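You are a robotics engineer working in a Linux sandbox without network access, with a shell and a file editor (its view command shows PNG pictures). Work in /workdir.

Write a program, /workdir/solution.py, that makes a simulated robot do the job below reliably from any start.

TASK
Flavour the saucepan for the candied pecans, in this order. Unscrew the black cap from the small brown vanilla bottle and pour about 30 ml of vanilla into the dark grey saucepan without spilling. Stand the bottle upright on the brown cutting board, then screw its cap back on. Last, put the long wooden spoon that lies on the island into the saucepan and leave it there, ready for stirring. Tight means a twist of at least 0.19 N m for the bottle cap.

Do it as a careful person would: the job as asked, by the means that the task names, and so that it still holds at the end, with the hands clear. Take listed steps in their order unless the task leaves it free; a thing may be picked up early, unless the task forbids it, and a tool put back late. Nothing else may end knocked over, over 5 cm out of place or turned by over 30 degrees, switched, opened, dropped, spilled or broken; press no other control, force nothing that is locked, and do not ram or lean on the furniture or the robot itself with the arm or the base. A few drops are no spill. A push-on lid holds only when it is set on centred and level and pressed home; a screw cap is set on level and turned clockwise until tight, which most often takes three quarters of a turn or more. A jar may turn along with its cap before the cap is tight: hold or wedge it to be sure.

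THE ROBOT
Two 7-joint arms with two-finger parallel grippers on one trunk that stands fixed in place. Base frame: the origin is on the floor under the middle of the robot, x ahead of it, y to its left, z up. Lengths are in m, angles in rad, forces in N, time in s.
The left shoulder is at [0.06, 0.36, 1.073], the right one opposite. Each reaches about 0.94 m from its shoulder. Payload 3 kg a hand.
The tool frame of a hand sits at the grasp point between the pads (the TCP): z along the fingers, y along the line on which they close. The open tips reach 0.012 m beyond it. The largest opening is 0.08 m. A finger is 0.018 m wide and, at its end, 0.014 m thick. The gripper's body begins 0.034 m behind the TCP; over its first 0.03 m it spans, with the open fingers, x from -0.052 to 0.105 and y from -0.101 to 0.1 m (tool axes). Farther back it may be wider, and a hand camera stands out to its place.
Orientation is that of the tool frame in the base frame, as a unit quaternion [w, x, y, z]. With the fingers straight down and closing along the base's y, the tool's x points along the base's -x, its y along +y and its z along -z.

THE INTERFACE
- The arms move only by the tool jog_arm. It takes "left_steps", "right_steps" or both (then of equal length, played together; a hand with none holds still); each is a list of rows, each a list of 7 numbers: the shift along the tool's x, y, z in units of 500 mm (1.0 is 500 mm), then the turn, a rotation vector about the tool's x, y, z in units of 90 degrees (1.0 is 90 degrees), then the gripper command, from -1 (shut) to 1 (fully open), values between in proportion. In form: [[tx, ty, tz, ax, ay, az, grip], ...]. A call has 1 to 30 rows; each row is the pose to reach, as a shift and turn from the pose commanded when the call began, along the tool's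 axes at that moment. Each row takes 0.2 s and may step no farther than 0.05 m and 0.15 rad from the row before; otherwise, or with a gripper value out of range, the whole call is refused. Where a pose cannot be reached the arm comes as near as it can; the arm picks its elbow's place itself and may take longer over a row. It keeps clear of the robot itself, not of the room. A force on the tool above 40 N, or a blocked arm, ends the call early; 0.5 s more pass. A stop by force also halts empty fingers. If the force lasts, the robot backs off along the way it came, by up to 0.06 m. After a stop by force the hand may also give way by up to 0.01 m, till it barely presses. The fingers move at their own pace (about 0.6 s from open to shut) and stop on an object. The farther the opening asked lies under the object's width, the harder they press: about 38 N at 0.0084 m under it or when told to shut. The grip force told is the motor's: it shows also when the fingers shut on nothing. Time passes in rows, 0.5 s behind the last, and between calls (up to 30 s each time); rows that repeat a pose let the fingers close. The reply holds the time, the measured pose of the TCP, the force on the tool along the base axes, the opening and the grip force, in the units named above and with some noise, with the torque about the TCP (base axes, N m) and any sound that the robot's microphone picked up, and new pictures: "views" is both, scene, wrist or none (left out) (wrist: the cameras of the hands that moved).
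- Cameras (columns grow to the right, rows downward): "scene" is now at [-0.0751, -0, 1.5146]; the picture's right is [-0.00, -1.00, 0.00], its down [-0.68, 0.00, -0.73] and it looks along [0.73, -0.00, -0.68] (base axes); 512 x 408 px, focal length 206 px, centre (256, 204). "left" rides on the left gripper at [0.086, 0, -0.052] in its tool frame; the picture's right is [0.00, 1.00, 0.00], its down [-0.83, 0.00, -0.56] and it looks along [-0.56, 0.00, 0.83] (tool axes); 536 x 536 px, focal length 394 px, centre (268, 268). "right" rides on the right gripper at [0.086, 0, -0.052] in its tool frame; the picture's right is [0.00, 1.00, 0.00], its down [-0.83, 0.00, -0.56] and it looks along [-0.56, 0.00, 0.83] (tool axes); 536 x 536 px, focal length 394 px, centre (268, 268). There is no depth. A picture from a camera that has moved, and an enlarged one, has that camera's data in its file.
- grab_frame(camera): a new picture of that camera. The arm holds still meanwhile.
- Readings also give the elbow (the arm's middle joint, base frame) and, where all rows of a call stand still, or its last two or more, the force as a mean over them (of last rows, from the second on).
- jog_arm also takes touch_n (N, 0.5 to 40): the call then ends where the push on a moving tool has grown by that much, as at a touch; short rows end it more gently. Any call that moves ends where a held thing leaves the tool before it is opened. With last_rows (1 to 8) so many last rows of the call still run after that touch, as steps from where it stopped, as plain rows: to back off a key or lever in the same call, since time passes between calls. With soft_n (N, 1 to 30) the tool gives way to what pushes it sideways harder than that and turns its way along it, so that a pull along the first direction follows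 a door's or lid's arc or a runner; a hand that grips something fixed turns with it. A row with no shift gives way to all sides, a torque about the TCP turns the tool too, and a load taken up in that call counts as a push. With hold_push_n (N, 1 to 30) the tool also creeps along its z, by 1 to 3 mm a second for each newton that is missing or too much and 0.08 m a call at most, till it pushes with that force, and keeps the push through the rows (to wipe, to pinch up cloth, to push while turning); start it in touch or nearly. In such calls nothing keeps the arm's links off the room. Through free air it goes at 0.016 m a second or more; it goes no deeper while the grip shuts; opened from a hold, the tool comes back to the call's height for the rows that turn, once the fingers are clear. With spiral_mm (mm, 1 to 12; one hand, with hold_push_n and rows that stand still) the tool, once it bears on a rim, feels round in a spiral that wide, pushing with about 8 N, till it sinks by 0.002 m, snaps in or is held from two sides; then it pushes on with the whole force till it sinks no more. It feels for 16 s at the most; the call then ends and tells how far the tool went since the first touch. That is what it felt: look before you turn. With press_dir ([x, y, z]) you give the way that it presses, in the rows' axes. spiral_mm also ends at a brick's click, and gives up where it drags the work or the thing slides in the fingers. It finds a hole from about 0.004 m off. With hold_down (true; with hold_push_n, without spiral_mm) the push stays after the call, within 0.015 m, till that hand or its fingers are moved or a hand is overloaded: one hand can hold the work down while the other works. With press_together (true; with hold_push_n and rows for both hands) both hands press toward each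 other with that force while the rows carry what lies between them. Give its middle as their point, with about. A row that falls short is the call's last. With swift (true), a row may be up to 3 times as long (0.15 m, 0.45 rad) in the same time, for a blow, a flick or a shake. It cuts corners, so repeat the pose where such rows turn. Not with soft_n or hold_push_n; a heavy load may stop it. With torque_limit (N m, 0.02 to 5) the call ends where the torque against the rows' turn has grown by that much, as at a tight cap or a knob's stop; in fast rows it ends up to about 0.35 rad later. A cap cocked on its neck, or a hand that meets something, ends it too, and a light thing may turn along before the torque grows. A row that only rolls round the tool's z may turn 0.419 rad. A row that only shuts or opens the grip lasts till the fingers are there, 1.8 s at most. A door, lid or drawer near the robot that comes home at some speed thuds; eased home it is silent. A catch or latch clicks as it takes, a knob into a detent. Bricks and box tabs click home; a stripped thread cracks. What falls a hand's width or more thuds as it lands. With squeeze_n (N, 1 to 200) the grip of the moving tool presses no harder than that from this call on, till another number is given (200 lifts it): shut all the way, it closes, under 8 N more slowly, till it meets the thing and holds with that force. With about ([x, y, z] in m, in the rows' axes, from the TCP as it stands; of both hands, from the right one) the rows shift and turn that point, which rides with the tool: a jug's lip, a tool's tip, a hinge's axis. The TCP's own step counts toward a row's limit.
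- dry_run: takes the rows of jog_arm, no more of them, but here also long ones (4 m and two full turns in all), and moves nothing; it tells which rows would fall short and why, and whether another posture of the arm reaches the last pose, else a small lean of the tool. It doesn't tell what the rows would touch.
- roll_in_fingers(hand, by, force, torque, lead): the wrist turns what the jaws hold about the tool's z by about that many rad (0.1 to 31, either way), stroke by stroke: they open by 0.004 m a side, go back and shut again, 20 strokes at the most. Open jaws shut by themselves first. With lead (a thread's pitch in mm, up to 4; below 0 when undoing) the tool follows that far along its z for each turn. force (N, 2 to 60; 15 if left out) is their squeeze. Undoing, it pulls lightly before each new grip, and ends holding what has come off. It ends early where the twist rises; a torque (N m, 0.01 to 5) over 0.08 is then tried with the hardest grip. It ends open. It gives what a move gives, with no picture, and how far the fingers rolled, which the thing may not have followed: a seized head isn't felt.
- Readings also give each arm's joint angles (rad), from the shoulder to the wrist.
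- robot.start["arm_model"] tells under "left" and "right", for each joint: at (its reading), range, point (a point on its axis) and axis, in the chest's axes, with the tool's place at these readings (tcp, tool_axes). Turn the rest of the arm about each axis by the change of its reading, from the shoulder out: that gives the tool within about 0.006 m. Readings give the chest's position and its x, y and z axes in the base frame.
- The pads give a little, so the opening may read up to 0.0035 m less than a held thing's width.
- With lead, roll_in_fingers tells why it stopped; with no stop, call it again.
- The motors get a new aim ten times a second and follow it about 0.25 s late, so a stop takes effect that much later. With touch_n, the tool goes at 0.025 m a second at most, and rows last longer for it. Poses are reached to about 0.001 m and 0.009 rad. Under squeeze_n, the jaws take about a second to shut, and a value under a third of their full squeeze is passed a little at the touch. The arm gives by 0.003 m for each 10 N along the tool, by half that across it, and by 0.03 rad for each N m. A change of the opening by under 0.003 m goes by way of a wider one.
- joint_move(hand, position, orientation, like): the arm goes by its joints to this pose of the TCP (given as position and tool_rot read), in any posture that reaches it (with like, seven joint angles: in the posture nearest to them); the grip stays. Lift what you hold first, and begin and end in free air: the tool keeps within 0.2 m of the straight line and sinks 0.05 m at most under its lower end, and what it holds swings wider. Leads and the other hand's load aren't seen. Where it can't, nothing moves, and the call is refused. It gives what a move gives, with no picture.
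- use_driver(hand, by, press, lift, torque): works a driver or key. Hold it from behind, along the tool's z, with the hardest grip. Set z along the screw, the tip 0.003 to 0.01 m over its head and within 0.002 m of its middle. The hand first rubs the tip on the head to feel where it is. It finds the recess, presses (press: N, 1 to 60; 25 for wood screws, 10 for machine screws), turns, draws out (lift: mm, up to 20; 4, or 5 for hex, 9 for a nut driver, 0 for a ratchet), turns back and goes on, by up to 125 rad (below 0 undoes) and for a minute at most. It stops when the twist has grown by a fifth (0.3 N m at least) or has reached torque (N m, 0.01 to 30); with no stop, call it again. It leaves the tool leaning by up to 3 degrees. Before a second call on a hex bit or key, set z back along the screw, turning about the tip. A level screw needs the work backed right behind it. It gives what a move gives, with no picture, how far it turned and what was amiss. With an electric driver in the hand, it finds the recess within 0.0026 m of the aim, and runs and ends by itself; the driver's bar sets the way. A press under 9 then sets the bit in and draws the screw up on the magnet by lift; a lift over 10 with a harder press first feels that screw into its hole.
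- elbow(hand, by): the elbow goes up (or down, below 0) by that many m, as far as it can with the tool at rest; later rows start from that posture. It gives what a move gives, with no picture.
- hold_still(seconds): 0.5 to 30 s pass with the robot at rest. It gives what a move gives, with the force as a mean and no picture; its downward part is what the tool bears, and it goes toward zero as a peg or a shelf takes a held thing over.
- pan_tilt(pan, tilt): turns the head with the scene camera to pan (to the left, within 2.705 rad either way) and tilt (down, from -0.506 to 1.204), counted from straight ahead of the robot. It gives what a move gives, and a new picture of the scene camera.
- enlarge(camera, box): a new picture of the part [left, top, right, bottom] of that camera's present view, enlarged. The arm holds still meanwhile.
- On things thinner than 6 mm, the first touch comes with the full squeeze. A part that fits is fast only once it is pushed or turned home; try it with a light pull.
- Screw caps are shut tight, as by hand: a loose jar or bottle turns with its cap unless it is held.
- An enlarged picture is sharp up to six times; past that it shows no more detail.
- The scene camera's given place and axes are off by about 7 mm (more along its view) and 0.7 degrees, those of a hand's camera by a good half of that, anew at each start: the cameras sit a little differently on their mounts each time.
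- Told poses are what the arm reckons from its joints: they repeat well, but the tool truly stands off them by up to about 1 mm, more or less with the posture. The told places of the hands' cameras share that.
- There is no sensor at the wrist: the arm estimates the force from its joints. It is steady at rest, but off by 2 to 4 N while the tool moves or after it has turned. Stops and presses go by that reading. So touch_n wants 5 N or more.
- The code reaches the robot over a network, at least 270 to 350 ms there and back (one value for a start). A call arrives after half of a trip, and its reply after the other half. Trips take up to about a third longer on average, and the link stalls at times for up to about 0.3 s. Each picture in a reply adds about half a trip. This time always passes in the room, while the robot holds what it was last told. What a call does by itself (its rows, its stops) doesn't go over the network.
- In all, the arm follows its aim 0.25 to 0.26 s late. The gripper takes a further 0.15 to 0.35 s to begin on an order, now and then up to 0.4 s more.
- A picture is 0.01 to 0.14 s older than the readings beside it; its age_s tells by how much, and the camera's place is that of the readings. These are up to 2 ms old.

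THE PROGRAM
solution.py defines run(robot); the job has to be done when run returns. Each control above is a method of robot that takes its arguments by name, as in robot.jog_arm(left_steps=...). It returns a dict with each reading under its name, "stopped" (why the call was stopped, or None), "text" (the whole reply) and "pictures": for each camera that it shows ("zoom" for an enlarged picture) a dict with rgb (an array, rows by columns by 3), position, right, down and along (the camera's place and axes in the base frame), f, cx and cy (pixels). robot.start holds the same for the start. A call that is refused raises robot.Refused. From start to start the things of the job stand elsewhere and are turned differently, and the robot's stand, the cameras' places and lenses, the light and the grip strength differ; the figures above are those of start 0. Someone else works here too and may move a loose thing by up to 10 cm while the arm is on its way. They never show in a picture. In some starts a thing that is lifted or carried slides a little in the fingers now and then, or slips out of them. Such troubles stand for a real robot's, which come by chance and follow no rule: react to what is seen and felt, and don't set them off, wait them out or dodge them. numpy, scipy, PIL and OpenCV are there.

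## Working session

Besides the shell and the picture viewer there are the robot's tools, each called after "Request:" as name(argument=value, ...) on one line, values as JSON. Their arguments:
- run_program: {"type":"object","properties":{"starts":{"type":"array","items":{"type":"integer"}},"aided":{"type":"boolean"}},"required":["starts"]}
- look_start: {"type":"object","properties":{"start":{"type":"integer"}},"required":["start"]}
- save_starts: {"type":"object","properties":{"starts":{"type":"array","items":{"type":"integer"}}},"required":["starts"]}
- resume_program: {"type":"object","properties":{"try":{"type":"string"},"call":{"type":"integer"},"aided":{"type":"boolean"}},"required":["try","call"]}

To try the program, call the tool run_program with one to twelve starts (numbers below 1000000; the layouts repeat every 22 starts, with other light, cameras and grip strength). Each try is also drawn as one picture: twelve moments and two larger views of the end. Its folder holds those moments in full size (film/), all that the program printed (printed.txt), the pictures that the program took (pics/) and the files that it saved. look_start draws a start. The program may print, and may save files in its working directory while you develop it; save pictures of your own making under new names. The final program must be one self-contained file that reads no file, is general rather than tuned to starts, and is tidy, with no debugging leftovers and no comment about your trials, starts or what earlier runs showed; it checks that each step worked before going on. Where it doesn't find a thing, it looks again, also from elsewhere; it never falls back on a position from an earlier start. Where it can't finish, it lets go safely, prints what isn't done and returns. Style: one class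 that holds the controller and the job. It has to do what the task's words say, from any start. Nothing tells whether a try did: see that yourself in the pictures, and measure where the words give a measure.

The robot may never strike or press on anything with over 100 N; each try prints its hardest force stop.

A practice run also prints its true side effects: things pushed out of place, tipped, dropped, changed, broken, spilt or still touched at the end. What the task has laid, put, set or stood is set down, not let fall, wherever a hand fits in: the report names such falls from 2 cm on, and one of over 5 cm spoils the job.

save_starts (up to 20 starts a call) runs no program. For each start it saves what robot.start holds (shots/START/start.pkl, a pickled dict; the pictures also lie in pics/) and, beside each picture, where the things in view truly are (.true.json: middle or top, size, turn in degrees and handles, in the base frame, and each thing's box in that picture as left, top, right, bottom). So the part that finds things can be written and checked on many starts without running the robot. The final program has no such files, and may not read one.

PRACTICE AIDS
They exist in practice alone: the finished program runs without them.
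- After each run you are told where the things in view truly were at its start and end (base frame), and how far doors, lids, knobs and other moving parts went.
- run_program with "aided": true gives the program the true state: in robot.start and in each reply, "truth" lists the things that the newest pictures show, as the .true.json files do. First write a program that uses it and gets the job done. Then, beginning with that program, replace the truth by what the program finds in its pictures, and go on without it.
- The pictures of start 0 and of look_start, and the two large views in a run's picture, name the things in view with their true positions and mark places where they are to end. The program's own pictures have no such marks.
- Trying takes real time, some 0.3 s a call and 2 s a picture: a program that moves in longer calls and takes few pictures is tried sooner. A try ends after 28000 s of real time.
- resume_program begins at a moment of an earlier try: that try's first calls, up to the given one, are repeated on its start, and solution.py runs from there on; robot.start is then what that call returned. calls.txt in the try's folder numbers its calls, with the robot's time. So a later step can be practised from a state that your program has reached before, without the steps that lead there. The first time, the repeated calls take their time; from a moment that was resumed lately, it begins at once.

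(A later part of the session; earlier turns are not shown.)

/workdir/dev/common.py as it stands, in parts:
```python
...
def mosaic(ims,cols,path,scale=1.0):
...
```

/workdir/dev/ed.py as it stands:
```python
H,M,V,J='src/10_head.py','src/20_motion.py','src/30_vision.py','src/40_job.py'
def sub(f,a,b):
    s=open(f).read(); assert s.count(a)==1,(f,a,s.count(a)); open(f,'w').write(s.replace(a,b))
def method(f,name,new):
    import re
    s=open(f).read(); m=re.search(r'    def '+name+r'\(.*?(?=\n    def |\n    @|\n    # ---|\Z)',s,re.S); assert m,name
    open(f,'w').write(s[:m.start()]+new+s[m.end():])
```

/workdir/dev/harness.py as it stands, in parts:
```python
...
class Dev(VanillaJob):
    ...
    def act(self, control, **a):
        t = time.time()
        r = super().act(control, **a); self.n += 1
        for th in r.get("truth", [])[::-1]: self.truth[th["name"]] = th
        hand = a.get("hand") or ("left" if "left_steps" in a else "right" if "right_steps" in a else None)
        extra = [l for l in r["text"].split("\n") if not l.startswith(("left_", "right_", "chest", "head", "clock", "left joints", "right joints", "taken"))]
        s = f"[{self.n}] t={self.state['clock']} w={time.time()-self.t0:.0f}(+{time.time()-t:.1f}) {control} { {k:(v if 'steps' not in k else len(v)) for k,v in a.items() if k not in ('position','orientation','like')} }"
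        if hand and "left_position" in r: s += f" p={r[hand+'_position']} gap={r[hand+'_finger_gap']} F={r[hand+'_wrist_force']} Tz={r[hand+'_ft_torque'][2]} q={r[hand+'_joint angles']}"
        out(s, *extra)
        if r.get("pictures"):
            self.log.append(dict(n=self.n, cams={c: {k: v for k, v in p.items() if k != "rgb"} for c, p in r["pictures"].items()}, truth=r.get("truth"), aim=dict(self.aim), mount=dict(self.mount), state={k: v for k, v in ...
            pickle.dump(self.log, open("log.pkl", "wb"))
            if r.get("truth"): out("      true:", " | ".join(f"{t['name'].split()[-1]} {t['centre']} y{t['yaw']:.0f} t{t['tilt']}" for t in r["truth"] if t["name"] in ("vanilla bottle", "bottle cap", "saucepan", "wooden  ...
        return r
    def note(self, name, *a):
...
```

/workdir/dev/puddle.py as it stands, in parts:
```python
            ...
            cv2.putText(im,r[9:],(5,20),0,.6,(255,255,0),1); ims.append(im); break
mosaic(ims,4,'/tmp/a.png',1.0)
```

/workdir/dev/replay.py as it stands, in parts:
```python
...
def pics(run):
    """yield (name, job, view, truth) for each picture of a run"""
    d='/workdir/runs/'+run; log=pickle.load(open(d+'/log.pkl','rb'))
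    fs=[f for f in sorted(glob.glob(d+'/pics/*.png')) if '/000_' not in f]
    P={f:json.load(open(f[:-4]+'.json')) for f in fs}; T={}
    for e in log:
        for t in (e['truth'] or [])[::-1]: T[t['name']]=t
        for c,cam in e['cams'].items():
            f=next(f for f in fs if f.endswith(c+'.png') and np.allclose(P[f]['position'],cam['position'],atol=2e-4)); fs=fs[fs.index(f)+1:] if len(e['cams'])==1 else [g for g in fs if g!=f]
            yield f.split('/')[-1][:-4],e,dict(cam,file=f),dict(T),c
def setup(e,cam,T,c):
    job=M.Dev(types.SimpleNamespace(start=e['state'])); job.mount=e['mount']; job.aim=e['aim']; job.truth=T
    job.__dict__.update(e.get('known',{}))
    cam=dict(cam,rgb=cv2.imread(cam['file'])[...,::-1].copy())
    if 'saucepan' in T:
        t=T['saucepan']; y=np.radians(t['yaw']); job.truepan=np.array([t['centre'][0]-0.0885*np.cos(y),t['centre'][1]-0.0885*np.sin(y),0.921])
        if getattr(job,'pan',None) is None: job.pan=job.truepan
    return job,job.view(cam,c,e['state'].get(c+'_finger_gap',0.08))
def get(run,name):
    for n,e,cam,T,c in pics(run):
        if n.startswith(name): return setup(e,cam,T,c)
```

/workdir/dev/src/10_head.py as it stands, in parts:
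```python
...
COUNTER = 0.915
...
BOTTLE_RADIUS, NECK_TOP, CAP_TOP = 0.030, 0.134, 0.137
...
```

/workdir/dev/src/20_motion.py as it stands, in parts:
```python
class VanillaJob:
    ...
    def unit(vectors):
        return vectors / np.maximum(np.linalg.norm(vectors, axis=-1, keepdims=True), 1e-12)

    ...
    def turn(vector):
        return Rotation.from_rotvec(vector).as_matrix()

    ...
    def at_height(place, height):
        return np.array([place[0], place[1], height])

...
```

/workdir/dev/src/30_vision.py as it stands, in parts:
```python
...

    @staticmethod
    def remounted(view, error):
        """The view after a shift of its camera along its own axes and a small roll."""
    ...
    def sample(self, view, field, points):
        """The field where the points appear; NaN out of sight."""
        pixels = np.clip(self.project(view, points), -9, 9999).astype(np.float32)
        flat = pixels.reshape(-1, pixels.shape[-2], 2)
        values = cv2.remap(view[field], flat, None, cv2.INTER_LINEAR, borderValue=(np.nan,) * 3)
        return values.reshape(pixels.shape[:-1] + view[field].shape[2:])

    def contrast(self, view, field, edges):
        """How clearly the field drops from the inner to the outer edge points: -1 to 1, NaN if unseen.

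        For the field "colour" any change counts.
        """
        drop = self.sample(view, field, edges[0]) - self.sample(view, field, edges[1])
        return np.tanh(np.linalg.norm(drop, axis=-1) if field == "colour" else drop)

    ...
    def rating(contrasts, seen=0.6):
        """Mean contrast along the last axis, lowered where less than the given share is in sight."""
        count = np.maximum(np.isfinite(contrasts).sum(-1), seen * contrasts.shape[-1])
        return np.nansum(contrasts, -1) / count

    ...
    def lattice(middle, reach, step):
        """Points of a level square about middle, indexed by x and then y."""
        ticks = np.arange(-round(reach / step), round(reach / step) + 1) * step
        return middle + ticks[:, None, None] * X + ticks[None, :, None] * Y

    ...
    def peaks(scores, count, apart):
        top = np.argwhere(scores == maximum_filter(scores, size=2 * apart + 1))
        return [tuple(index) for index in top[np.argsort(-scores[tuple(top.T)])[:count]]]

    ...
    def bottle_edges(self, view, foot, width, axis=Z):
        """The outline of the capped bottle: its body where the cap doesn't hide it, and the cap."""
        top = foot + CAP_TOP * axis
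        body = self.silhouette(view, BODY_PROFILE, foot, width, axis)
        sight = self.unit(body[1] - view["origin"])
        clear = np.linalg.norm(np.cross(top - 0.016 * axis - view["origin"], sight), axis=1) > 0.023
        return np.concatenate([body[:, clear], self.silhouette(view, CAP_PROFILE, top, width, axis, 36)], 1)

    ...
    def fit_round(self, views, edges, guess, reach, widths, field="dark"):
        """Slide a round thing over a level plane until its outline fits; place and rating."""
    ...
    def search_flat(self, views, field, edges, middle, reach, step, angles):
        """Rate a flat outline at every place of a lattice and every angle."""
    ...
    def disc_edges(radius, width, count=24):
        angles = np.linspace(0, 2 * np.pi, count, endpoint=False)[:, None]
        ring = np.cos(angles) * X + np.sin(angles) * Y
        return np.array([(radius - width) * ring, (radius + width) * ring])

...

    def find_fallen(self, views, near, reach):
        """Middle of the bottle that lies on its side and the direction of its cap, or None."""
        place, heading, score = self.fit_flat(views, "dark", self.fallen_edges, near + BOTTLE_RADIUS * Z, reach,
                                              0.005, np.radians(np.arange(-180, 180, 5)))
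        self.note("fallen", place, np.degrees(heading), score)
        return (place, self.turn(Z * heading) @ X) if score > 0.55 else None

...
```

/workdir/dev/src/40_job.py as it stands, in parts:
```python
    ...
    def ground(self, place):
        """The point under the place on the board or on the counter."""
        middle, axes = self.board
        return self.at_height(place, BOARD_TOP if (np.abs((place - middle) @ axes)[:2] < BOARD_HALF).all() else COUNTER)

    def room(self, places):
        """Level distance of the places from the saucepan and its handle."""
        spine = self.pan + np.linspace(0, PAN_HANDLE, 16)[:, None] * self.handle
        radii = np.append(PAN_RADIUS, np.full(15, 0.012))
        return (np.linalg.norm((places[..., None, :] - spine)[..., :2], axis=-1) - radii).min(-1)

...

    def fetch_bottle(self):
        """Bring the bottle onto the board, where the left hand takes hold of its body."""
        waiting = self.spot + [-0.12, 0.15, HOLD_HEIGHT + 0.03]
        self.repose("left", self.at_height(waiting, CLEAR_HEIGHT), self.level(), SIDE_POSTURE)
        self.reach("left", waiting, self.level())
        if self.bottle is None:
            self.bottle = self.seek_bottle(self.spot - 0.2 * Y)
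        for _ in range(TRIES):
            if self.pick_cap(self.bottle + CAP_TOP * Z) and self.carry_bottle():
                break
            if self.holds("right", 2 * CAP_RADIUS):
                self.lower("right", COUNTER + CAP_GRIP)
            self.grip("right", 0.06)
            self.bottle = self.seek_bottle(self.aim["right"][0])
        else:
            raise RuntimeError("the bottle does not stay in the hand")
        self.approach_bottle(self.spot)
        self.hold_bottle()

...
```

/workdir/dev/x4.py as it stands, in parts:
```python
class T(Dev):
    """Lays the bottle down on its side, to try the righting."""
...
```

```bash
cd /workdir/dev; f(){ ./ev $1 $2 $3 | grep -v 'grab' | sed 's/| pan.*//; s/ t=[0-9.]* jog_arm//; s/ F=.*Tz=[-0-9.]*//; s/hand out of reach,approached as far as the arm can//; s/_steps//' | cut -c1-190; }; for s in 43 47; do echo == $s; f 025_start$s 13 19; done; echo == 36;  f 025_start36 13 34; echo == 25; f 025_start25 13 36
```

```text
== 43
[13] {right: 9} p=[0.5423,-0.0549,1.0401] gap=0.0295
[14] {right: 1} p=[0.5421,-0.0551,1.0403] gap=0.0595
[15] {right: 6} p=[0.5419,-0.0555,1.1652] gap=0.0595
[16] {right: 10} p=[0.3667,-0.0553,1.2931] gap=0.0595
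      true: bottle [0.541,-0.055,0.945] y-100 t90 
   # fallen [0.7117 0.1468 0.945 ] 89.5162 0.5632 ERR [170.7 201.8   0. ]
[18] {right: 16} p=[0.5998,0.0529,1.1896] gap=0.0595
      true: bottle [0.541,-0.055,0.945] y-100 t90 
   # fallen [0.7651 0.1076 0.951 ] 138.1356 0.5382 ERR [224.1 162.6   6. ]
== 47
[13] {right: 9} p=[0.5923,-0.0921,1.0461] gap=0.0297
[14] {right: 1} p=[0.5924,-0.0919,1.0465] gap=0.0596
[15] {right: 5} p=[0.5916,-0.0922,1.166] gap=0.0596
[16] {right: 9} p=[0.4163,-0.0925,1.2931] gap=0.0596
      true: bottle [0.607,-0.087,0.951] y-156 t90 
   # fallen [0.8008 0.0186 0.945 ] -54.0932 0.5811 ERR [193.8 105.6  -6. ]
[18] {right: 11} p=[0.6843,-0.0331,1.1905] gap=0.0596
      true: bottle [0.607,-0.087,0.951] y-156 t90 
   # fallen [0.7953 0.0502 0.951 ] -8.9776 0.3862 ERR [188.3 137.2   0. ]
== 36
[13] {right: 9} p=[0.6169,-0.0536,1.0453] gap=0.0295
[14] {right: 1} p=[0.6171,-0.0533,1.0461] gap=0.0605
[15] {right: 5} p=[0.6172,-0.0528,1.1649] gap=0.0605
[16] {right: 8} p=[0.4406,-0.0533,1.2937] gap=0.0605
      true: bottle [0.617,-0.053,0.951] y98 t90 
   # fallen [0.7919 0.0006 0.945 ] -43.3104 0.4705 ERR [174.9  53.6  -6. ]
   # bottle [0.6144 0.1826 0.915 ] [0.2714 0.3137 0.3215 0.3355 0.3417 0.3481] ERR [ -2.6 235.6  31. ]
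[18] {right: 7} p=[0.4473,-0.1694,1.3388] gap=0.0605
      true: bottle [0.617,-0.053,0.951] y98 t90 
   # fallen [0.6664 0.1131 0.945 ] 0.8454 0.488 ERR [ 49.4 166.1  -6. ]
   # bottle [ 0.5844 -0.1024  0.915 ] [0.2254 0.2854 0.3679 0.3773] ERR [-32.6 -49.4  31. ]
[20] {right: 12} p=[0.4475,0.0625,1.3392] gap=0.0605
      true: bottle [0.617,-0.053,0.951] y98 t90 
   # fallen [0.7809 0.1356 0.945 ] -135.8553 0.4723 ERR [163.9 188.6  -6. ]
   # bottle [ 0.5584 -0.0424  0.915 ] [0.1981 0.2571 0.3071 0.3893 0.4438 0.4623] ERR [-58.6  10.6  31. ]
[22] {right: 9} p=[0.5757,-0.0425,1.1584] gap=0.0605
      true: bottle [0.617,-0.053,0.951] y98 t90 
   # cap [ 0.5531 -0.0516  1.058 ] 0.0949 0.058 ERR [-2.9 10.4 98.5]
[24] {right: 1} p=[0.5757,-0.0422,1.1582] gap=0.0605
[25] {right: 1} p=[0.5756,-0.0424,1.1649] gap=0.0605
[26] {right: 8} p=[0.3994,-0.0423,1.293] gap=0.0605
      true: bottle [0.617,-0.053,0.951] y98 t90 
   # fallen [ 0.5989 -0.0682  0.945 ] 158.8385 0.4511 ERR [-18.1 -15.2  -6. ]
   # bottle [ 0.569  -0.0824  0.915 ] [0.178  0.2329 0.308  0.322 ] ERR [-48.  -29.4  31. ]
[28] {right: 8} p=[0.4058,-0.1589,1.3393] gap=0.0605
      true: bottle [0.617,-0.053,0.951] y98 t90 
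   # fallen [ 0.6103 -0.1002  0.945 ] -176.8632 0.441 ERR [ -6.7 -47.2  -6. ]
   # bottle [0.937  0.2376 0.915 ] [0.1865 0.2247 0.2906 0.3127 0.3327 0.375 ] ERR [320.  290.6  31. ]
[30] {right: 12} p=[0.4067,0.0736,1.3386] gap=0.0605
      true: bottle [0.617,-0.053,0.951] y98 t90 
   # fallen [ 0.5919 -0.0477  0.945 ] -131.9516 0.4602 ERR [-25.1   5.3  -6. ]
   # bottle [ 0.556  -0.0414  0.915 ] [0.2719 0.3135 0.3298 0.3355 0.4117 0.4367] ERR [-61.   11.6  31. ]
[32] {right: 7} p=[0.3108,-0.0423,1.431] gap=0.0605
      true: bottle [0.617,-0.053,0.951] y98 t90 
   # fallen [0.7344 0.2619 0.945 ] 183.1421 0.6371 ERR [117.4 314.9  -6. ]
[34] {right: 12} p=[0.5484,0.1009,1.1889] gap=0.0605
== 25
[13] {right: 9} p=[0.6128,-0.1381,1.0402] gap=0.0297
[14] {right: 1} p=[0.6128,-0.1382,1.0401] gap=0.0597 heard: thud
[15] {right: 6} p=[0.6126,-0.1387,1.165] gap=0.0597
[16] {right: 10} p=[0.4364,-0.1382,1.2929] gap=0.0597
      true: bottle [0.558,-0.246,0.945] y-115 t90 
   # fallen [0.8005 0.0139 0.945 ] -56.9192 0.5375 ERR [242.5 259.9   0. ]
   # bottle [ 0.5094 -0.2403  0.915 ] [0.2479 0.2551 0.298  0.3138 0.3804 0.5009] ERR [-48.6   5.7  37. ]
[18] {right: 7} p=[0.5274,-0.2403,1.1521] gap=0.0597
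      true: bottle [0.558,-0.246,0.945] y-115 t90 
   # cap [ 0.522 -0.354  1.052] 0.0562 -0.0448 ERR [-92.  -81.   98.5]
[20] {right: 1} p=[0.5271,-0.2404,1.1521] gap=0.0597
[21] {right: 4} p=[0.527,-0.2402,1.1651] gap=0.0597
[22] {right: 8} p=[0.3511,-0.2407,1.2934] gap=0.0597
      true: bottle [0.558,-0.246,0.945] y-115 t90 
   # fallen [ 0.5452 -0.2482  0.945 ] -18.4668 0.5949 ERR [-12.8  -2.2   0. ]
[24] {right: 8} p=[0.5481,-0.2495,1.1897] gap=0.0597
      true: bottle [0.558,-0.246,0.945] y-115 t90 
   # fallen [ 0.5607 -0.2454  0.945 ] -26.3897 0.6646 ERR [2.7 0.6 0. ]
[26] {right: 6} p=[0.6144,-0.2717,1.0675] gap=0.0597
[27] {right: 30,touch_n: 7} p=[0.6148,-0.2724,0.9989] gap=0.0597
[28] {right: 23,touch_n: 7} p=[0.6143,-0.2722,0.9466] gap=0.0597
[29] {right: 1,squeeze_n: 7} p=[0.6143,-0.2723,0.9467] gap=0.0312
[30] {right: 28} p=[0.4721,-0.2018,1.0483] gap=0.0305
[31] {right: 1,squeeze_n: 200} p=[0.4716,-0.2022,1.0488] gap=0.0605
[32] {right: 5} p=[0.4725,-0.2015,1.1524] gap=0.0605
[33] {right: 5} p=[0.4896,-0.2017,1.1519] gap=0.0605
      true: bottle [0.47,-0.208,0.982] y176 t0 
   # cap [ 0.4692 -0.2085  1.052 ] 1.0244 -0.0023 ERR [-0.8 -0.5 -0.5]
[35] {right: 6} p=[0.4697,-0.209,1.0872] gap=0.0605
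      true: bottle [0.47,-0.208,0.982] y176 t0 
   # cap [ 0.4692 -0.2084  1.052 ] 1.065 0.0778 ERR [-0.8 -0.4 -0.5]
```

```bash
cd /workdir/dev; cat > q.py <<'E'
from replay import *
A=[]
for s in (25,31,36,38,43,47):
    L=[(e,cam,T,c) for n,e,cam,T,c in pics(f'025_start{s}') if c=='right' and T['vanilla bottle']['tilt']>60]
    job,v=setup(*L[0]); im=v['rgb'].copy(); cv2.putText(im,str(s),(5,20),0,.6,(255,255,0),1); A.append(im[40:440])
mosaic(A,3,'/tmp/a.png',0.9)
E
python3 q.py
```

```text
(no output)
```

View /tmp/a.png

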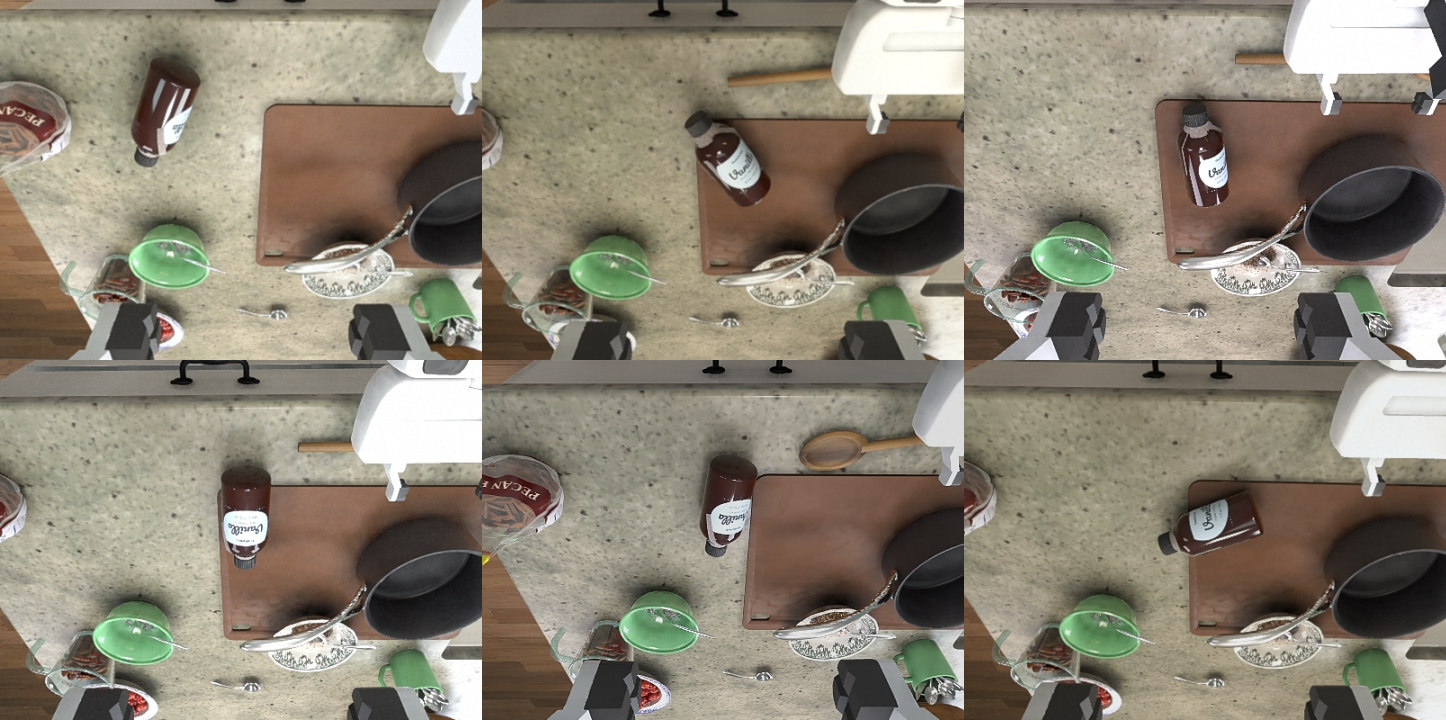

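```bash
cd /workdir/dev; python3 - <<'E'
from ed import *
import re
s=open(V).read(); a=s.index('    @staticmethod\n    def fallen_edges'); b=s.index('    @staticmethod\n    def disc_edges'); open(V,'w').write(s[:a]+s[b:])
method(V,'find_fallen','''    def find_loose(self, view, near, reach):
        """Middle and axis of the capped bottle, standing or lying, or None."""
        def fit(middle, axis, span, widths):
            def edges(view, place, width):
                return self.bottle_edges(view, place - CAP_TOP / 2 * axis, width, axis)

            middle = self.ground(middle) + max(BOTTLE_RADIUS, CAP_TOP / 2 * axis[2]) * Z
            middle, score = self.fit_round([view], edges, middle, span, widths, "colour")
            return score + self.rating(self.contrast(view, "dark", edges(view, middle, 0.003))) / 3, middle, axis

        places, scores = self.search_flat([view], "dark", self.disc_edges(BOTTLE_RADIUS, 0.016),
                                          self.at_height(near, COUNTER + 0.04), reach, 0.005, [0])
        axes = [Z, *self.disc_edges(1.0, 0.0, 24)[0]]
        fits = [fit(places[peak], axis, 0.05, [0.007]) for axis in axes
                for peak in self.peaks(np.where(self.room(places) > 0.02, scores[0], -1), 4, 6)]
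        fits = [fit(middle, self.turn(angle * Z) @ axis, 0.008, [0.0025])
                for _, middle, axis in sorted(fits, key=lambda found: -found[0])[:8]
                for angle in np.radians(np.arange(-9, 10, 3))]
        score, middle, axis = max(fits, key=lambda found: found[0])
        self.note("fallen", middle, axis, score, max([0] + [f[0] for f in fits if np.linalg.norm(f[1] - middle) > 0.02 or f[2] @ axis < 0.9]))
        return (middle, axis) if score > 0.7 else None
''')
E
cat > q.py <<'E'
from replay import *
import time
for r in ['025_start%d'%s for s in (25,31,36,38,43,47)]+['022_start21','016_start3','016_start5','016_start8']:
    k=0
    try:
      for n,e,cam,T,c in pics(r):
        if c=='right' and e['step'] in('fetch_bottle',) and cam['position'][2]>1.22:
            job,v=setup(e,cam,T,c); b=np.array(T['vanilla bottle']['centre']); w=job.unit(np.array(T['bottle cap']['centre'])-b); t=time.time()
            print(r[4:],n[:3],round(cam['position'][2],2),w.round(2),end=''); job.find_loose(v,b+[0.03,0.04,0],0.25); k+=1
            if k>=4: break
    except Exception as x: print(r,repr(x))
print(time.time()-t)
E
python3 q.py | sed 's/# fallen \[[^]]*\]//'
```

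```text
start25 022 1.33 [ 0.9  -0.43  0.  ]    [-0.3584 -0.9336  0.    ] 0.5548 0.5539 ERR [225.8 322.3   6. ]
start25 030 1.33 [ 0.9  -0.43  0.  ]    [-0.454 -0.891  0.   ] 0.5801 0.5768 ERR [234.5 330.3   6. ]
start25 032 1.26 [ 0.9  -0.43  0.  ]    [ 0.9135 -0.4067  0.    ] 1.0082 0.8121 ERR [ 3.  -1.3  0. ]
start31 022 1.33 [-0.83 -0.56  0.  ]    [-0.0523  0.9986  0.    ] 0.6085 0.546 ERR [196.2 106.3   0. ]
start31 024 1.26 [-0.83 -0.56  0.  ]    [-0. -1.  0.] 0.664 0.6387 ERR [56.5 81.8  0. ]
start31 042 1.33 [-0.83 -0.56  0.  ]    [-0.809   0.5878  0.    ] 0.73 0.6868 ERR [189.2 148.5   0. ]
start31 044 1.26 [-0.83 -0.56  0.  ]    [0.866 0.5   0.   ] 0.6811 0.6651 ERR [211.2 155.5   0. ]
start36 022 1.33 [-0.99 -0.15  0.  ]    [0. 1. 0.] 0.6163 0.6065 ERR [164.5  77.5   0. ]
start36 025 1.38 [-0.99 -0.15  0.  ]    [-0.7071 -0.7071  0.    ] 0.5851 0.5421 ERR [107.   35.2   0. ]
start36 027 1.38 [-0.99 -0.15  0.  ]    [-0.9877 -0.1564  0.    ] 0.9235 0.8469 ERR [-2.8 -1.8  0. ]
start36 035 1.33 [-0.99 -0.15  0.  ]    [-0.1045  0.9945  0.    ] 0.6632 0.5842 ERR [175.8  82.    0. ]
start38 022 1.33 [1. 0. 0.]    [1. 0. 0.] 0.8703 0.8493 ERR [2.8 2.3 0. ]
start38 029 1.33 [1. 0. 0.]    [1. 0. 0.] 0.8887 0.8268 ERR [3.3 1.5 0. ]
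start38 032 1.38 [1. 0. 0.]    [-0.6293  0.7771  0.    ] 0.6266 0.5719 ERR [160.8 135.2   0. ]
start38 035 1.26 [1. 0. 0.]    [1. 0. 0.] 1.0226 0.7374 ERR [ 0.  -4.3  0. ]
start43 022 1.33 [ 0.98 -0.18  0.  ]    [ 0.9781 -0.2079  0.    ] 1.0225 0.7903 ERR [-1.  -2.5  0. ]
start43 025 1.26 [ 0.98 -0.18  0.  ]    [ 0.9877 -0.1564  0.    ] 0.7618 0.7079 ERR [-36.7   8.2   0. ]
start47 022 1.33 [ 0.41 -0.91  0.  ]    [-0.2588  0.9659  0.    ] 0.625 0.617 ERR [176.   83.2   0. ]
start47 024 1.26 [ 0.41 -0.91  0.  ]    [0. 0. 1.] 0.6799 0.667 ERR [163.5 128.   38.5]
start21 021 1.33 [0. 0. 1.]    [-0.3584 -0.9336  0.    ] 0.5878 0.5832 ERR [134.5 343.  -31. ]
start8 021 1.35 [0.05 1.   0.  ]    [0.0523 0.9986 0.    ] 0.9144 0.6655 ERR [-1.   5.2  0. ]
start8 024 1.36 [0.05 1.   0.  ]    [0.1045 0.9945 0.    ] 0.7311 0.6483 ERR [-7.2 -3.5  0. ]
start8 026 1.36 [0.05 1.   0.  ]    [0.0523 0.9986 0.    ] 0.9945 0.7044 ERR [0.2 5.3 0. ]
start8 029 1.4 [0.05 1.   0.  ]    [0.0523 0.9986 0.    ] 0.9739 0.6777 ERR [-0.2  5.   0. ]
1.5371627807617188
```

```bash
cd /workdir/dev; python3 - <<'E'
from ed import *
sub(V,"axis, 0.05, [0.007])","axis, 0.05, [0.005, 0.003])")
sub(V,"axis, 0.008, [0.0025])","axis, 0.006, [0.0025])")
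E
python3 q.py | sed 's/# fallen \[[^]]*\]//; s/\[[^]]*\]//'
```

```text
start25 022 1.33     [ 0.9659 -0.2588  0.    ] 0.5666 0.5496 ERR [188.  300.5   6. ]
start25 030 1.33     [ 0.866 -0.5    0.   ] 0.6046 0.5827 ERR [212.  296.2   6. ]
start25 032 1.26     [ 0.9135 -0.4067  0.    ] 1.01 0.7971 ERR [ 3.  -1.3  0. ]
start31 022 1.33     [-0.0523  0.9986  0.    ] 0.6083 0.5847 ERR [196.2 106.    0. ]
start31 024 1.26     [ 0.2079 -0.9781  0.    ] 0.6708 0.6584 ERR [254.5  71.3   0. ]
start31 042 1.33     [-0.809   0.5878  0.    ] 0.7306 0.6886 ERR [189.  148.5   0. ]
start31 044 1.26     [0. 0. 1.] 0.6789 0.6781 ERR [184.5 104.5  38.5]
start36 022 1.33     [-0.2588  0.9659  0.    ] 0.6326 0.6138 ERR [183.5  84.    0. ]
start36 025 1.38     [-0.5878  0.809   0.    ] 0.6359 0.5929 ERR [125.5  99.5   0. ]
start36 027 1.38     [-0.9877 -0.1564  0.    ] 0.9175 0.8435 ERR [-2.3 -1.3  0. ]
start36 035 1.33     [0. 1. 0.] 0.7106 0 ERR [172.3  81.2   0. ]
start38 022 1.33     [1. 0. 0.] 0.8699 0.8443 ERR [3.8 1.5 0. ]
start38 029 1.33     [1. 0. 0.] 0.8923 0.8401 ERR [3.3 1.5 0. ]
start38 032 1.38     [-0.6293  0.7771  0.    ] 0.6307 0.5752 ERR [161.2 135.2   0. ]
start38 035 1.26     [1. 0. 0.] 1.0235 0.7152 ERR [-0.2 -4.3  0. ]
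start43 022 1.33     [ 0.9781 -0.2079  0.    ] 1.0208 0.7775 ERR [-0.7 -2.5  0. ]
start43 025 1.26     [-0.9135  0.4067  0.    ] 0.9036 0.762 ERR [2.2 1.5 0. ]
start47 022 1.33     [-0.0523  0.9986  0.    ] 0.6191 0.5913 ERR [183.5 123.8   0. ]
start47 024 1.26     [0. 0. 1.] 0.6628 0.6581 ERR [165.  118.5  38.5]
start21 021 1.33     [-0.3584 -0.9336  0.    ] 0.6429 0.5846 ERR [136.  351.2 -31. ]
start8 021 1.35     [0.0523 0.9986 0.    ] 0.9117 0.6578 ERR [-1.  5.  0.]
start8 024 1.36     [0.1045 0.9945 0.    ] 0.7383 0.6497 ERR [-7.2 -2.5  0. ]
start8 026 1.36     [0.0523 0.9986 0.    ] 1.0018 0.7086 ERR [0.5 5.  0. ]
start8 029 1.4     [0.0523 0.9986 0.    ] 0.9642 0.7023 ERR [0.2 5.  0. ]
3.1538896560668945
```

```bash
cd /workdir/dev; cat > q2.py <<'E'
from replay import *
for r,n in (('025_start25','022'),('025_start31','022'),('025_start36','022'),('025_start47','022'),('022_start21','021')):
    job,v=get(r,n); T=job.truth; b=np.array(T['vanilla bottle']['centre']); w=job.unit(np.array(T['bottle cap']['centre'])-b)
    places,scores=job.search_flat([v],"dark",job.disc_edges(0.03,0.016),job.at_height(b,COUNTER+.04),0.25,0.005,[0])
    S=np.where(job.room(places)>0.02,scores[0],-1)
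    e=job.bottle_edges(v,b-0.067*w,0.003,w)
    print(r,[(round(float(np.linalg.norm((places[p]-b)[:2])),2),round(float(S[p]),2)) for p in job.peaks(S,8,6)],job.rating(job.contrast(v,'colour',e)),job.rating(job.contrast(v,'dark',e)))
E
python3 q2.py
```

```text
025_start25 [(0.17, 0.98), (0.07, 0.98), (0.02, 0.93), (0.32, 0.93), (0.15, 0.85), (0.15, 0.59), (0.35, 0.56), (0.27, 0.51)] 0.8266537707784901 0.5534452770067297
025_start31 [(0.2, 1.0), (0.2, 1.0), (0.2, 1.0), (0.19, 1.0), (0.2, 1.0), (0.19, 1.0), (0.21, 1.0), (0.2, 1.0)] 0.8776219965337397 0.5592180608393071
025_start36 [(0.17, 1.0), (0.17, 1.0), (0.17, 1.0), (0.17, 1.0), (0.16, 1.0), (0.17, 1.0), (0.17, 1.0), (0.17, 1.0)] 0.7682764689127605 0.3007473839653863
025_start47 [(0.19, 1.0), (0.19, 1.0), (0.19, 1.0), (0.19, 1.0), (0.2, 1.0), (0.2, 1.0), (0.2, 1.0), (0.2, 1.0)] 0.7985829063083815 0.20657280217046323
022_start21 [(0.22, 0.87), (0.05, 0.85), (0.08, 0.82), (0.15, 0.77), (0.28, 0.74), (0.09, 0.72), (0.24, 0.71), (0.26, 0.66)] 0.7700809171830101 0.6995321690351114
```

```bash
cd /workdir/dev; python3 - <<'E'
from ed import *
sub(V,'''        places, scores = self.search_flat([view], "dark", self.disc_edges(BOTTLE_RADIUS, 0.016),
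                                          self.at_height(near, COUNTER + 0.04), reach, 0.005, [0])
        axes = [Z, *self.disc_edges(1.0, 0.0, 24)[0]]
        fits = [fit(places[peak], axis, 0.05, [0.005, 0.003]) for axis in axes
                for peak in self.peaks(np.where(self.room(places) > 0.02, scores[0], -1), 4, 6)]
''','''        places = self.lattice(self.at_height(near, COUNTER + 0.04), reach, 0.005)
        brown = self.sample(view, "red", places) + self.sample(view, "dark", places)
        fits = [fit(places[peak], axis, 0.06, [0.005, 0.003])
                for peak in self.peaks(cv2.blur(np.nan_to_num(brown, nan=-99), (5, 5)), 5, 10)
                for axis in (Z, *self.disc_edges(1.0, 0.0, 24)[0])]
''')
E
python3 q.py | sed 's/# fallen \[[^]]*\]//; s/ \+/ /g'
```

```text
start25 022 1.33 [ 0.9 -0.43 0. ] [ 0.9135 -0.4067 0. ] 0.946 0.7121 ERR [ 2.7 -1. 0. ]
start25 030 1.33 [ 0.9 -0.43 0. ] [ 0.891 -0.454 0. ] 0.868 0.7089 ERR [3. 0.3 0. ]
start25 032 1.26 [ 0.9 -0.43 0. ] [ 0.9135 -0.4067 0. ] 1.01 0.8156 ERR [ 3. -1.3 0. ]
start31 022 1.33 [-0.83 -0.56 0. ] [-0.8387 -0.5446 0. ] 1.049 0.705 ERR [-2.2 -1. 0. ]
start31 024 1.26 [-0.83 -0.56 0. ] [ 0.2079 -0.9781 0. ] 0.6821 0.6801 ERR [254.5 72. 0. ]
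start31 042 1.33 [-0.83 -0.56 0. ] [-0.809 0.5878 0. ] 0.7306 0.672 ERR [189. 148.5 0. ]
start31 044 1.26 [-0.83 -0.56 0. ] [0.9781 0.2079 0. ] 0.7063 0.6974 ERR [ 69.7 345.3 0. ]
start36 022 1.33 [-0.99 -0.15 0. ] [-0.9877 -0.1564 0. ] 0.8642 0.6906 ERR [ 0. -2.3 0. ]
start36 025 1.38 [-0.99 -0.15 0. ] [-0.9877 -0.1564 0. ] 0.9293 0.7237 ERR [ 0.2 -1.3 0. ]
start36 027 1.38 [-0.99 -0.15 0. ] [-0.9877 -0.1564 0. ] 0.9169 0.8435 ERR [-2.3 -2.2 0. ]
start36 035 1.33 [-0.99 -0.15 0. ] [-0.9877 -0.1564 0. ] 0.7717 0.7176 ERR [-14. -3.2 0. ]
start38 022 1.33 [1. 0. 0.] [1. 0. 0.] 0.8682 0.8443 ERR [2.8 1.5 0. ]
start38 029 1.33 [1. 0. 0.] [1. 0. 0.] 0.8923 0.8401 ERR [3.3 1.5 0. ]
start38 032 1.38 [1. 0. 0.] [1. 0. 0.] 0.8033 0.6565 ERR [5.2 2.8 0. ]
start38 035 1.26 [1. 0. 0.] [1. 0. 0.] 1.0235 0.7395 ERR [-0.2 -4.3 0. ]
start43 022 1.33 [ 0.98 -0.18 0. ] [ 0.9781 -0.2079 0. ] 1.0208 0.7775 ERR [-0.7 -2.5 0. ]
start43 025 1.26 [ 0.98 -0.18 0. ] [ 0.9781 -0.2079 0. ] 1.2044 0.8971 ERR [ 2.8 -0.5 0. ]
start47 022 1.33 [ 0.41 -0.91 0. ] [ 0.5 -0.866 0. ] 0.9239 0.6789 ERR [-4.5 -5.3 0. ]
start47 024 1.26 [ 0.41 -0.91 0. ] [ 0.4067 -0.9135 0. ] 1.0016 0.708 ERR [ 0. -3. 0.]
start21 021 1.33 [0. 0. 1.] [0. 0. 1.] 1.0422 0.7956 ERR [3. 0. 1.5]
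start8 021 1.35 [0.05 1. 0. ] [0.0523 0.9986 0. ] 0.9136 0.6916 ERR [-1. 5.5 0. ]
start8 024 1.36 [0.05 1. 0. ] [0.1045 0.9945 0. ] 0.7346 0.6741 ERR [-6.7 -0.2 0. ]
start8 026 1.36 [0.05 1. 0. ] [0.0523 0.9986 0. ] 1.0026 0.7256 ERR [0.5 4.8 0. ]
start8 029 1.4 [0.05 1. 0. ] [0.0523 0.9986 0. ] 0.9642 0.8142 ERR [0.2 5. 0. ]
5.663224458694458
```

```bash
cd /workdir/dev && ls && cat src/10_head.py src/20_motion.py
```

```text
base0.py
build
cal.py
common.py
ed.py
ev
harness.py
kin.py
mos
old_40_job.py.txt
onset.py
puddle.py
q.py
q2.py
replay.py
show
slide.py
src
sum
t1.py
t2.py
t3.py
x1.py
x2.py
x3.py
x4.py
"""Flavour the saucepan: open the vanilla, pour 30 ml, stand and shut the bottle, add the spoon.

The right hand fetches the bottle by its cap and works the cap from above.  The left hand holds
the bottle from the side, pours while its camera watches the mouth, and at last lays the spoon in.
Lengths are in m and angles in rad; places are in the base frame unless a name says otherwise.
"""
import cv2
import numpy as np
from scipy.ndimage import maximum_filter
from scipy.optimize import minimize
from scipy.spatial.transform import Rotation

X, Y, Z = np.eye(3)
HANDS = ("left", "right")

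# The robot: the hand camera's place and its right, down and along axes in the tool frame.
CAMERA_PLACE = np.array([0.086, 0.0, -0.052])
CAMERA_AXES = np.array([[0.0, 1.0, 0.0], [-0.8274, 0.0, -0.5616], [-0.5616, 0.0, 0.8274]])
FULL_GAP = 0.08
PALM_HALF = np.array([0.025, 0.103])
SHOULDERS = {"left": np.array([0.06, 0.36, 1.073]), "right": np.array([0.06, -0.36, 1.073])}
WRIST = 0.28  # from the TCP back to the wrist
STRETCH = 0.815  # from the shoulder to the wrist, with the elbow still bent

# The things.  A profile lists (radius, height) of a round thing.
COUNTER = 0.915
BOARD_TOP = COUNTER + 0.006
BOARD_HALF = np.array([0.1675, 0.2235])
WITHIN_REACH = np.array([0.65, 0.0, BOARD_TOP])  # the middle of the part of the counter that the arms reach
PAN_RADIUS, PAN_HEIGHT, PAN_FLOOR, PAN_HANDLE = 0.091, 0.085, 0.007, 0.27
PAN_PROFILE = [(0.084, 0.0), (0.088, 0.008), (PAN_RADIUS, PAN_HEIGHT)]
BOTTLE_RADIUS, NECK_TOP, CAP_TOP = 0.030, 0.134, 0.137
BODY_PROFILE = [(0.028, 0.0), (0.030, 0.003), (0.030, 0.089), (0.0285, 0.0965), (0.0255, 0.102), (0.019, 0.110)]
NECK_PROFILE = [(0.0118, -0.013), (0.0118, -0.0015), (0.0103, 0.0)]
CAP_RADIUS, CAP_HEIGHT, THREAD_PITCH = 0.015, 0.017, 0.003
CAP_PROFILE = [(CAP_RADIUS, -CAP_HEIGHT), (CAP_RADIUS, -0.001), (CAP_RADIUS - 0.001, 0.0)]
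SPOON_HALF, SPOON_RADIUS = 0.145, 0.006
SPOON_BOWL = (0.104, 0.041, 0.0245)  # its middle along the spoon, half length, half width

# The way of working.
TRIES = 8
CLEAR_HEIGHT = COUNTER + 0.25  # a hand passes over everything here
HOLD_HEIGHT = 0.058  # of the left hand's grip above the bottle's foot
CAP_GRIP = CAP_TOP - 0.006  # of the right hand's grip above the bottle's foot
SIDE_POSTURE = [0.6, 0.3, 0.1, 2.2, -2.2, 1.1, -0.6]  # of the left arm with its fingers level
STROKE = 0.95  # the cap hand turns this far to either side and still clears the other hand's camera
CAP_TWIST = 0.38  # N m, twice what counts as tight
POUR_HEADING = 0.5
POUR_OFFSET = 0.052  # of the hand from the pan's middle: both the stream and drips off the finger fall inside
POUR_HEIGHT = BOARD_TOP + PAN_HEIGHT + PALM_HALF[1] + 0.018  # the tipped hand clears the rim
POUR_FROM, POUR_STEP, POUR_LIMIT = np.radians([68.0, 0.5, 100.0])
POUR_TILT = np.radians(4.1)  # beyond the first drops, this much lets 30 ml out of the bottle
POUR_DRAIN = 12.0  # s for the stream to die away
SPOON_DEPTH = 0.007  # the held spoon's axis lies this far beyond the TCP
SPOON_HOVER = 0.12  # it arrives this far above its place in the saucepan


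class VanillaJob:
    """The controller and the job.  A step that cannot be done raises RuntimeError."""

    def __init__(self, robot):
        self.robot = robot
        self.state = robot.start
        self.aim = {hand: self.pose(hand) for hand in HANDS}  # the commanded poses
        self.opening = {hand: FULL_GAP for hand in HANDS}  # the commanded gaps
        self.mount = {}  # how each hand's camera sits off its told place
        self.havens = {}  # the pose in which each hand can safely set its load down
        self.board = self.pan = self.handle = self.bottle = None
        self.spot = None  # where the bottle is worked on and left
        self.cap_seat = (CAP_GRIP + THREAD_PITCH - NECK_TOP) * Z  # from the seen neck to the hand that holds the loose cap on it

    # ------------------------------------------------------------------ geometry

    @staticmethod
    def unit(vectors):
        return vectors / np.maximum(np.linalg.norm(vectors, axis=-1, keepdims=True), 1e-12)

    @staticmethod
    def turn(vector):
        return Rotation.from_rotvec(vector).as_matrix()

    @staticmethod
    def at_height(place, height):
        return np.array([place[0], place[1], height])

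    def downward(self, heading=0.0):
        """Tool axes with the fingers down and the camera looking along the heading."""
        return self.turn(Z * heading) @ np.column_stack([-X, Y, -Z])

    def level(self, heading=0.0):
        """Tool axes with the fingers level along the heading and the camera on top."""
        return self.turn(Z * heading) @ np.column_stack([Z, -Y, X])

    def drawn_in(self, hand, places, tool):
        """The places, drawn level toward the shoulder as far as the arm would be overstretched there."""
        arm = places - WRIST * tool[:, 2] - SHOULDERS[hand]
        level = arm * (X + Y)
        most = np.sqrt(np.maximum(STRETCH ** 2 - arm[..., 2:] ** 2, 0.04))
        return places - np.maximum(np.linalg.norm(level, axis=-1, keepdims=True) - most, 0) * self.unit(level)

    # ------------------------------------------------------------------ moving

    def act(self, control, **arguments):
        reply = getattr(self.robot, control)(**arguments)
        if "left_position" in reply:
            self.state = reply
        return reply

    def pose(self, hand):
        quaternion = np.roll(self.state[hand + "_tool_rot"], -1)
        return np.array(self.state[hand + "_position"]), Rotation.from_quat(quaternion).as_matrix()

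    def gap(self, hand):
        return self.state[hand + "_finger_gap"]

    def rows(self, hand, poses):
        place, tool = self.aim[hand]
        grip = 2 * self.opening[hand] / FULL_GAP - 1
        return [np.concatenate([tool.T @ (p - place) / 0.5,
                                Rotation.from_matrix(tool.T @ t).as_rotvec() / (np.pi / 2), [grip]]).tolist()
                for p, t in poses]

    def line(self, start, end, speed=0.2, spin=0.6):
        """One pose per row from start to end, easing in and out."""
        shift, twist = end[0] - start[0], Rotation.from_matrix(end[1] @ start[1].T).as_rotvec()
        full_rows = max(np.linalg.norm(shift) / speed, np.linalg.norm(twist) / spin) / 0.2
        paces = [1.0] if full_rows < 0.3 else [0.35, 0.65] + [1.0] * int(np.ceil(full_rows - 2)) + [0.65, 0.35]
        return [(start[0] + share * shift, self.turn(share * twist) @ start[1])
                for share in np.cumsum(paces) / sum(paces)]

    def follow(self, hand, poses, **options):
        """Play the poses as rows; tells whether the hand got to the last."""
        for first in range(0, len(poses), 30):
            part = poses[first:first + 30]
            reply = self.act("jog_arm", **{hand + "_steps": self.rows(hand, part)}, **options)
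            place, tool = self.pose(hand)
            if (reply["stopped"] or np.linalg.norm(place - part[-1][0]) > 0.006
                    or Rotation.from_matrix(tool.T @ part[-1][1]).magnitude() > 0.05):
                self.note("short", hand, place - part[-1][0], reply["stopped"])
                self.aim[hand] = (place, tool)
                return False
            self.aim[hand] = part[-1]
        return True

    def move(self, hand, place=None, tool=None, speed=0.2, spin=0.6, **options):
        start = self.aim[hand]
        end = (start[0] if place is None else place, start[1] if tool is None else tool)
        return self.follow(hand, self.line(start, end, speed, spin), **options)

    def reach(self, hand, place=None, tool=None, **options):
        """A move through free air that has to arrive."""
        if not (self.move(hand, place, tool, **options) or self.move(hand, place, tool, **options)):
            raise RuntimeError(f"the {hand} hand cannot get where it is needed")

    def carry(self, hand, place, tool=None, **options):
        """A move with a load; tells whether the hand arrived and still has it."""
        gap = self.gap(hand)
        return self.move(hand, place, tool, **options) and self.gap(hand) > gap - 0.004

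    def rise(self, hand, height, **options):
        place, tool = self.aim[hand]
        if place[2] < height - 0.001:
            self.move(hand, self.drawn_in(hand, self.at_height(place, height), tool), **options)

    def lower(self, hand, height):
        """Sink slowly to that height or until a touch.  An early touch counts only if it comes twice."""
        goal, tool, gap = self.at_height(self.aim[hand][0], height), self.aim[hand][1], self.gap(hand)
        for attempt in range(3):
            before = self.aim[hand][0][2]
            self.move(hand, goal, tool, speed=0.012, touch_n=7)
            now = self.aim[hand][0][2]
            self.aim[hand] = (self.at_height(goal, now), tool)
            if now < height + 0.005 or (attempt and before - now < 0.003) or self.gap(hand) < gap - 0.004:
                break

    def grip(self, hand, opening, **options):
        self.opening[hand] = opening
        self.follow(hand, [self.aim[hand]], **options)

    def holds(self, hand, width):
        return self.opening[hand] == 0 and width - 0.005 < self.gap(hand) < width + 0.005

    def check_hold(self, hand, name, width):
        if not self.holds(hand, width):
            raise RuntimeError(f"the {name} is not in the {hand} hand")

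    def in_reach(self, hand, poses):
        return "every row is in reach" in self.act("dry_run", **{hand + "_steps": self.rows(hand, poses)})["text"]

    def repose(self, hand, place, tool, posture):
        """Change the arm's posture by its joints."""
        reply = self.act("joint_move", hand=hand, position=place.tolist(), like=list(posture),
                         orientation=np.roll(Rotation.from_matrix(tool).as_quat(), 1).tolist())
        self.aim[hand] = self.pose(hand) if reply["stopped"] else (place, tool)

    def look(self, camera):
        picture = self.act("grab_frame", camera=camera)["pictures"][camera]
        return self.view(picture, camera, FULL_GAP if camera == "scene" else self.gap(camera))

    def look_at(self, hand, target, above, heading=0.0, lean=0.0):
        """A picture of the target from that far above it; lean tips the fingers forward from straight down."""
        tool = self.downward(heading) @ self.turn(-lean * Y)
        place = target - tool @ (CAMERA_PLACE + (above - CAMERA_PLACE[2]) * (Z - 0.45 * X))
        self.rise(hand, min(place[2], CLEAR_HEIGHT))
        self.move(hand, self.drawn_in(hand, place, tool), tool)
        return self.look(hand)
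```

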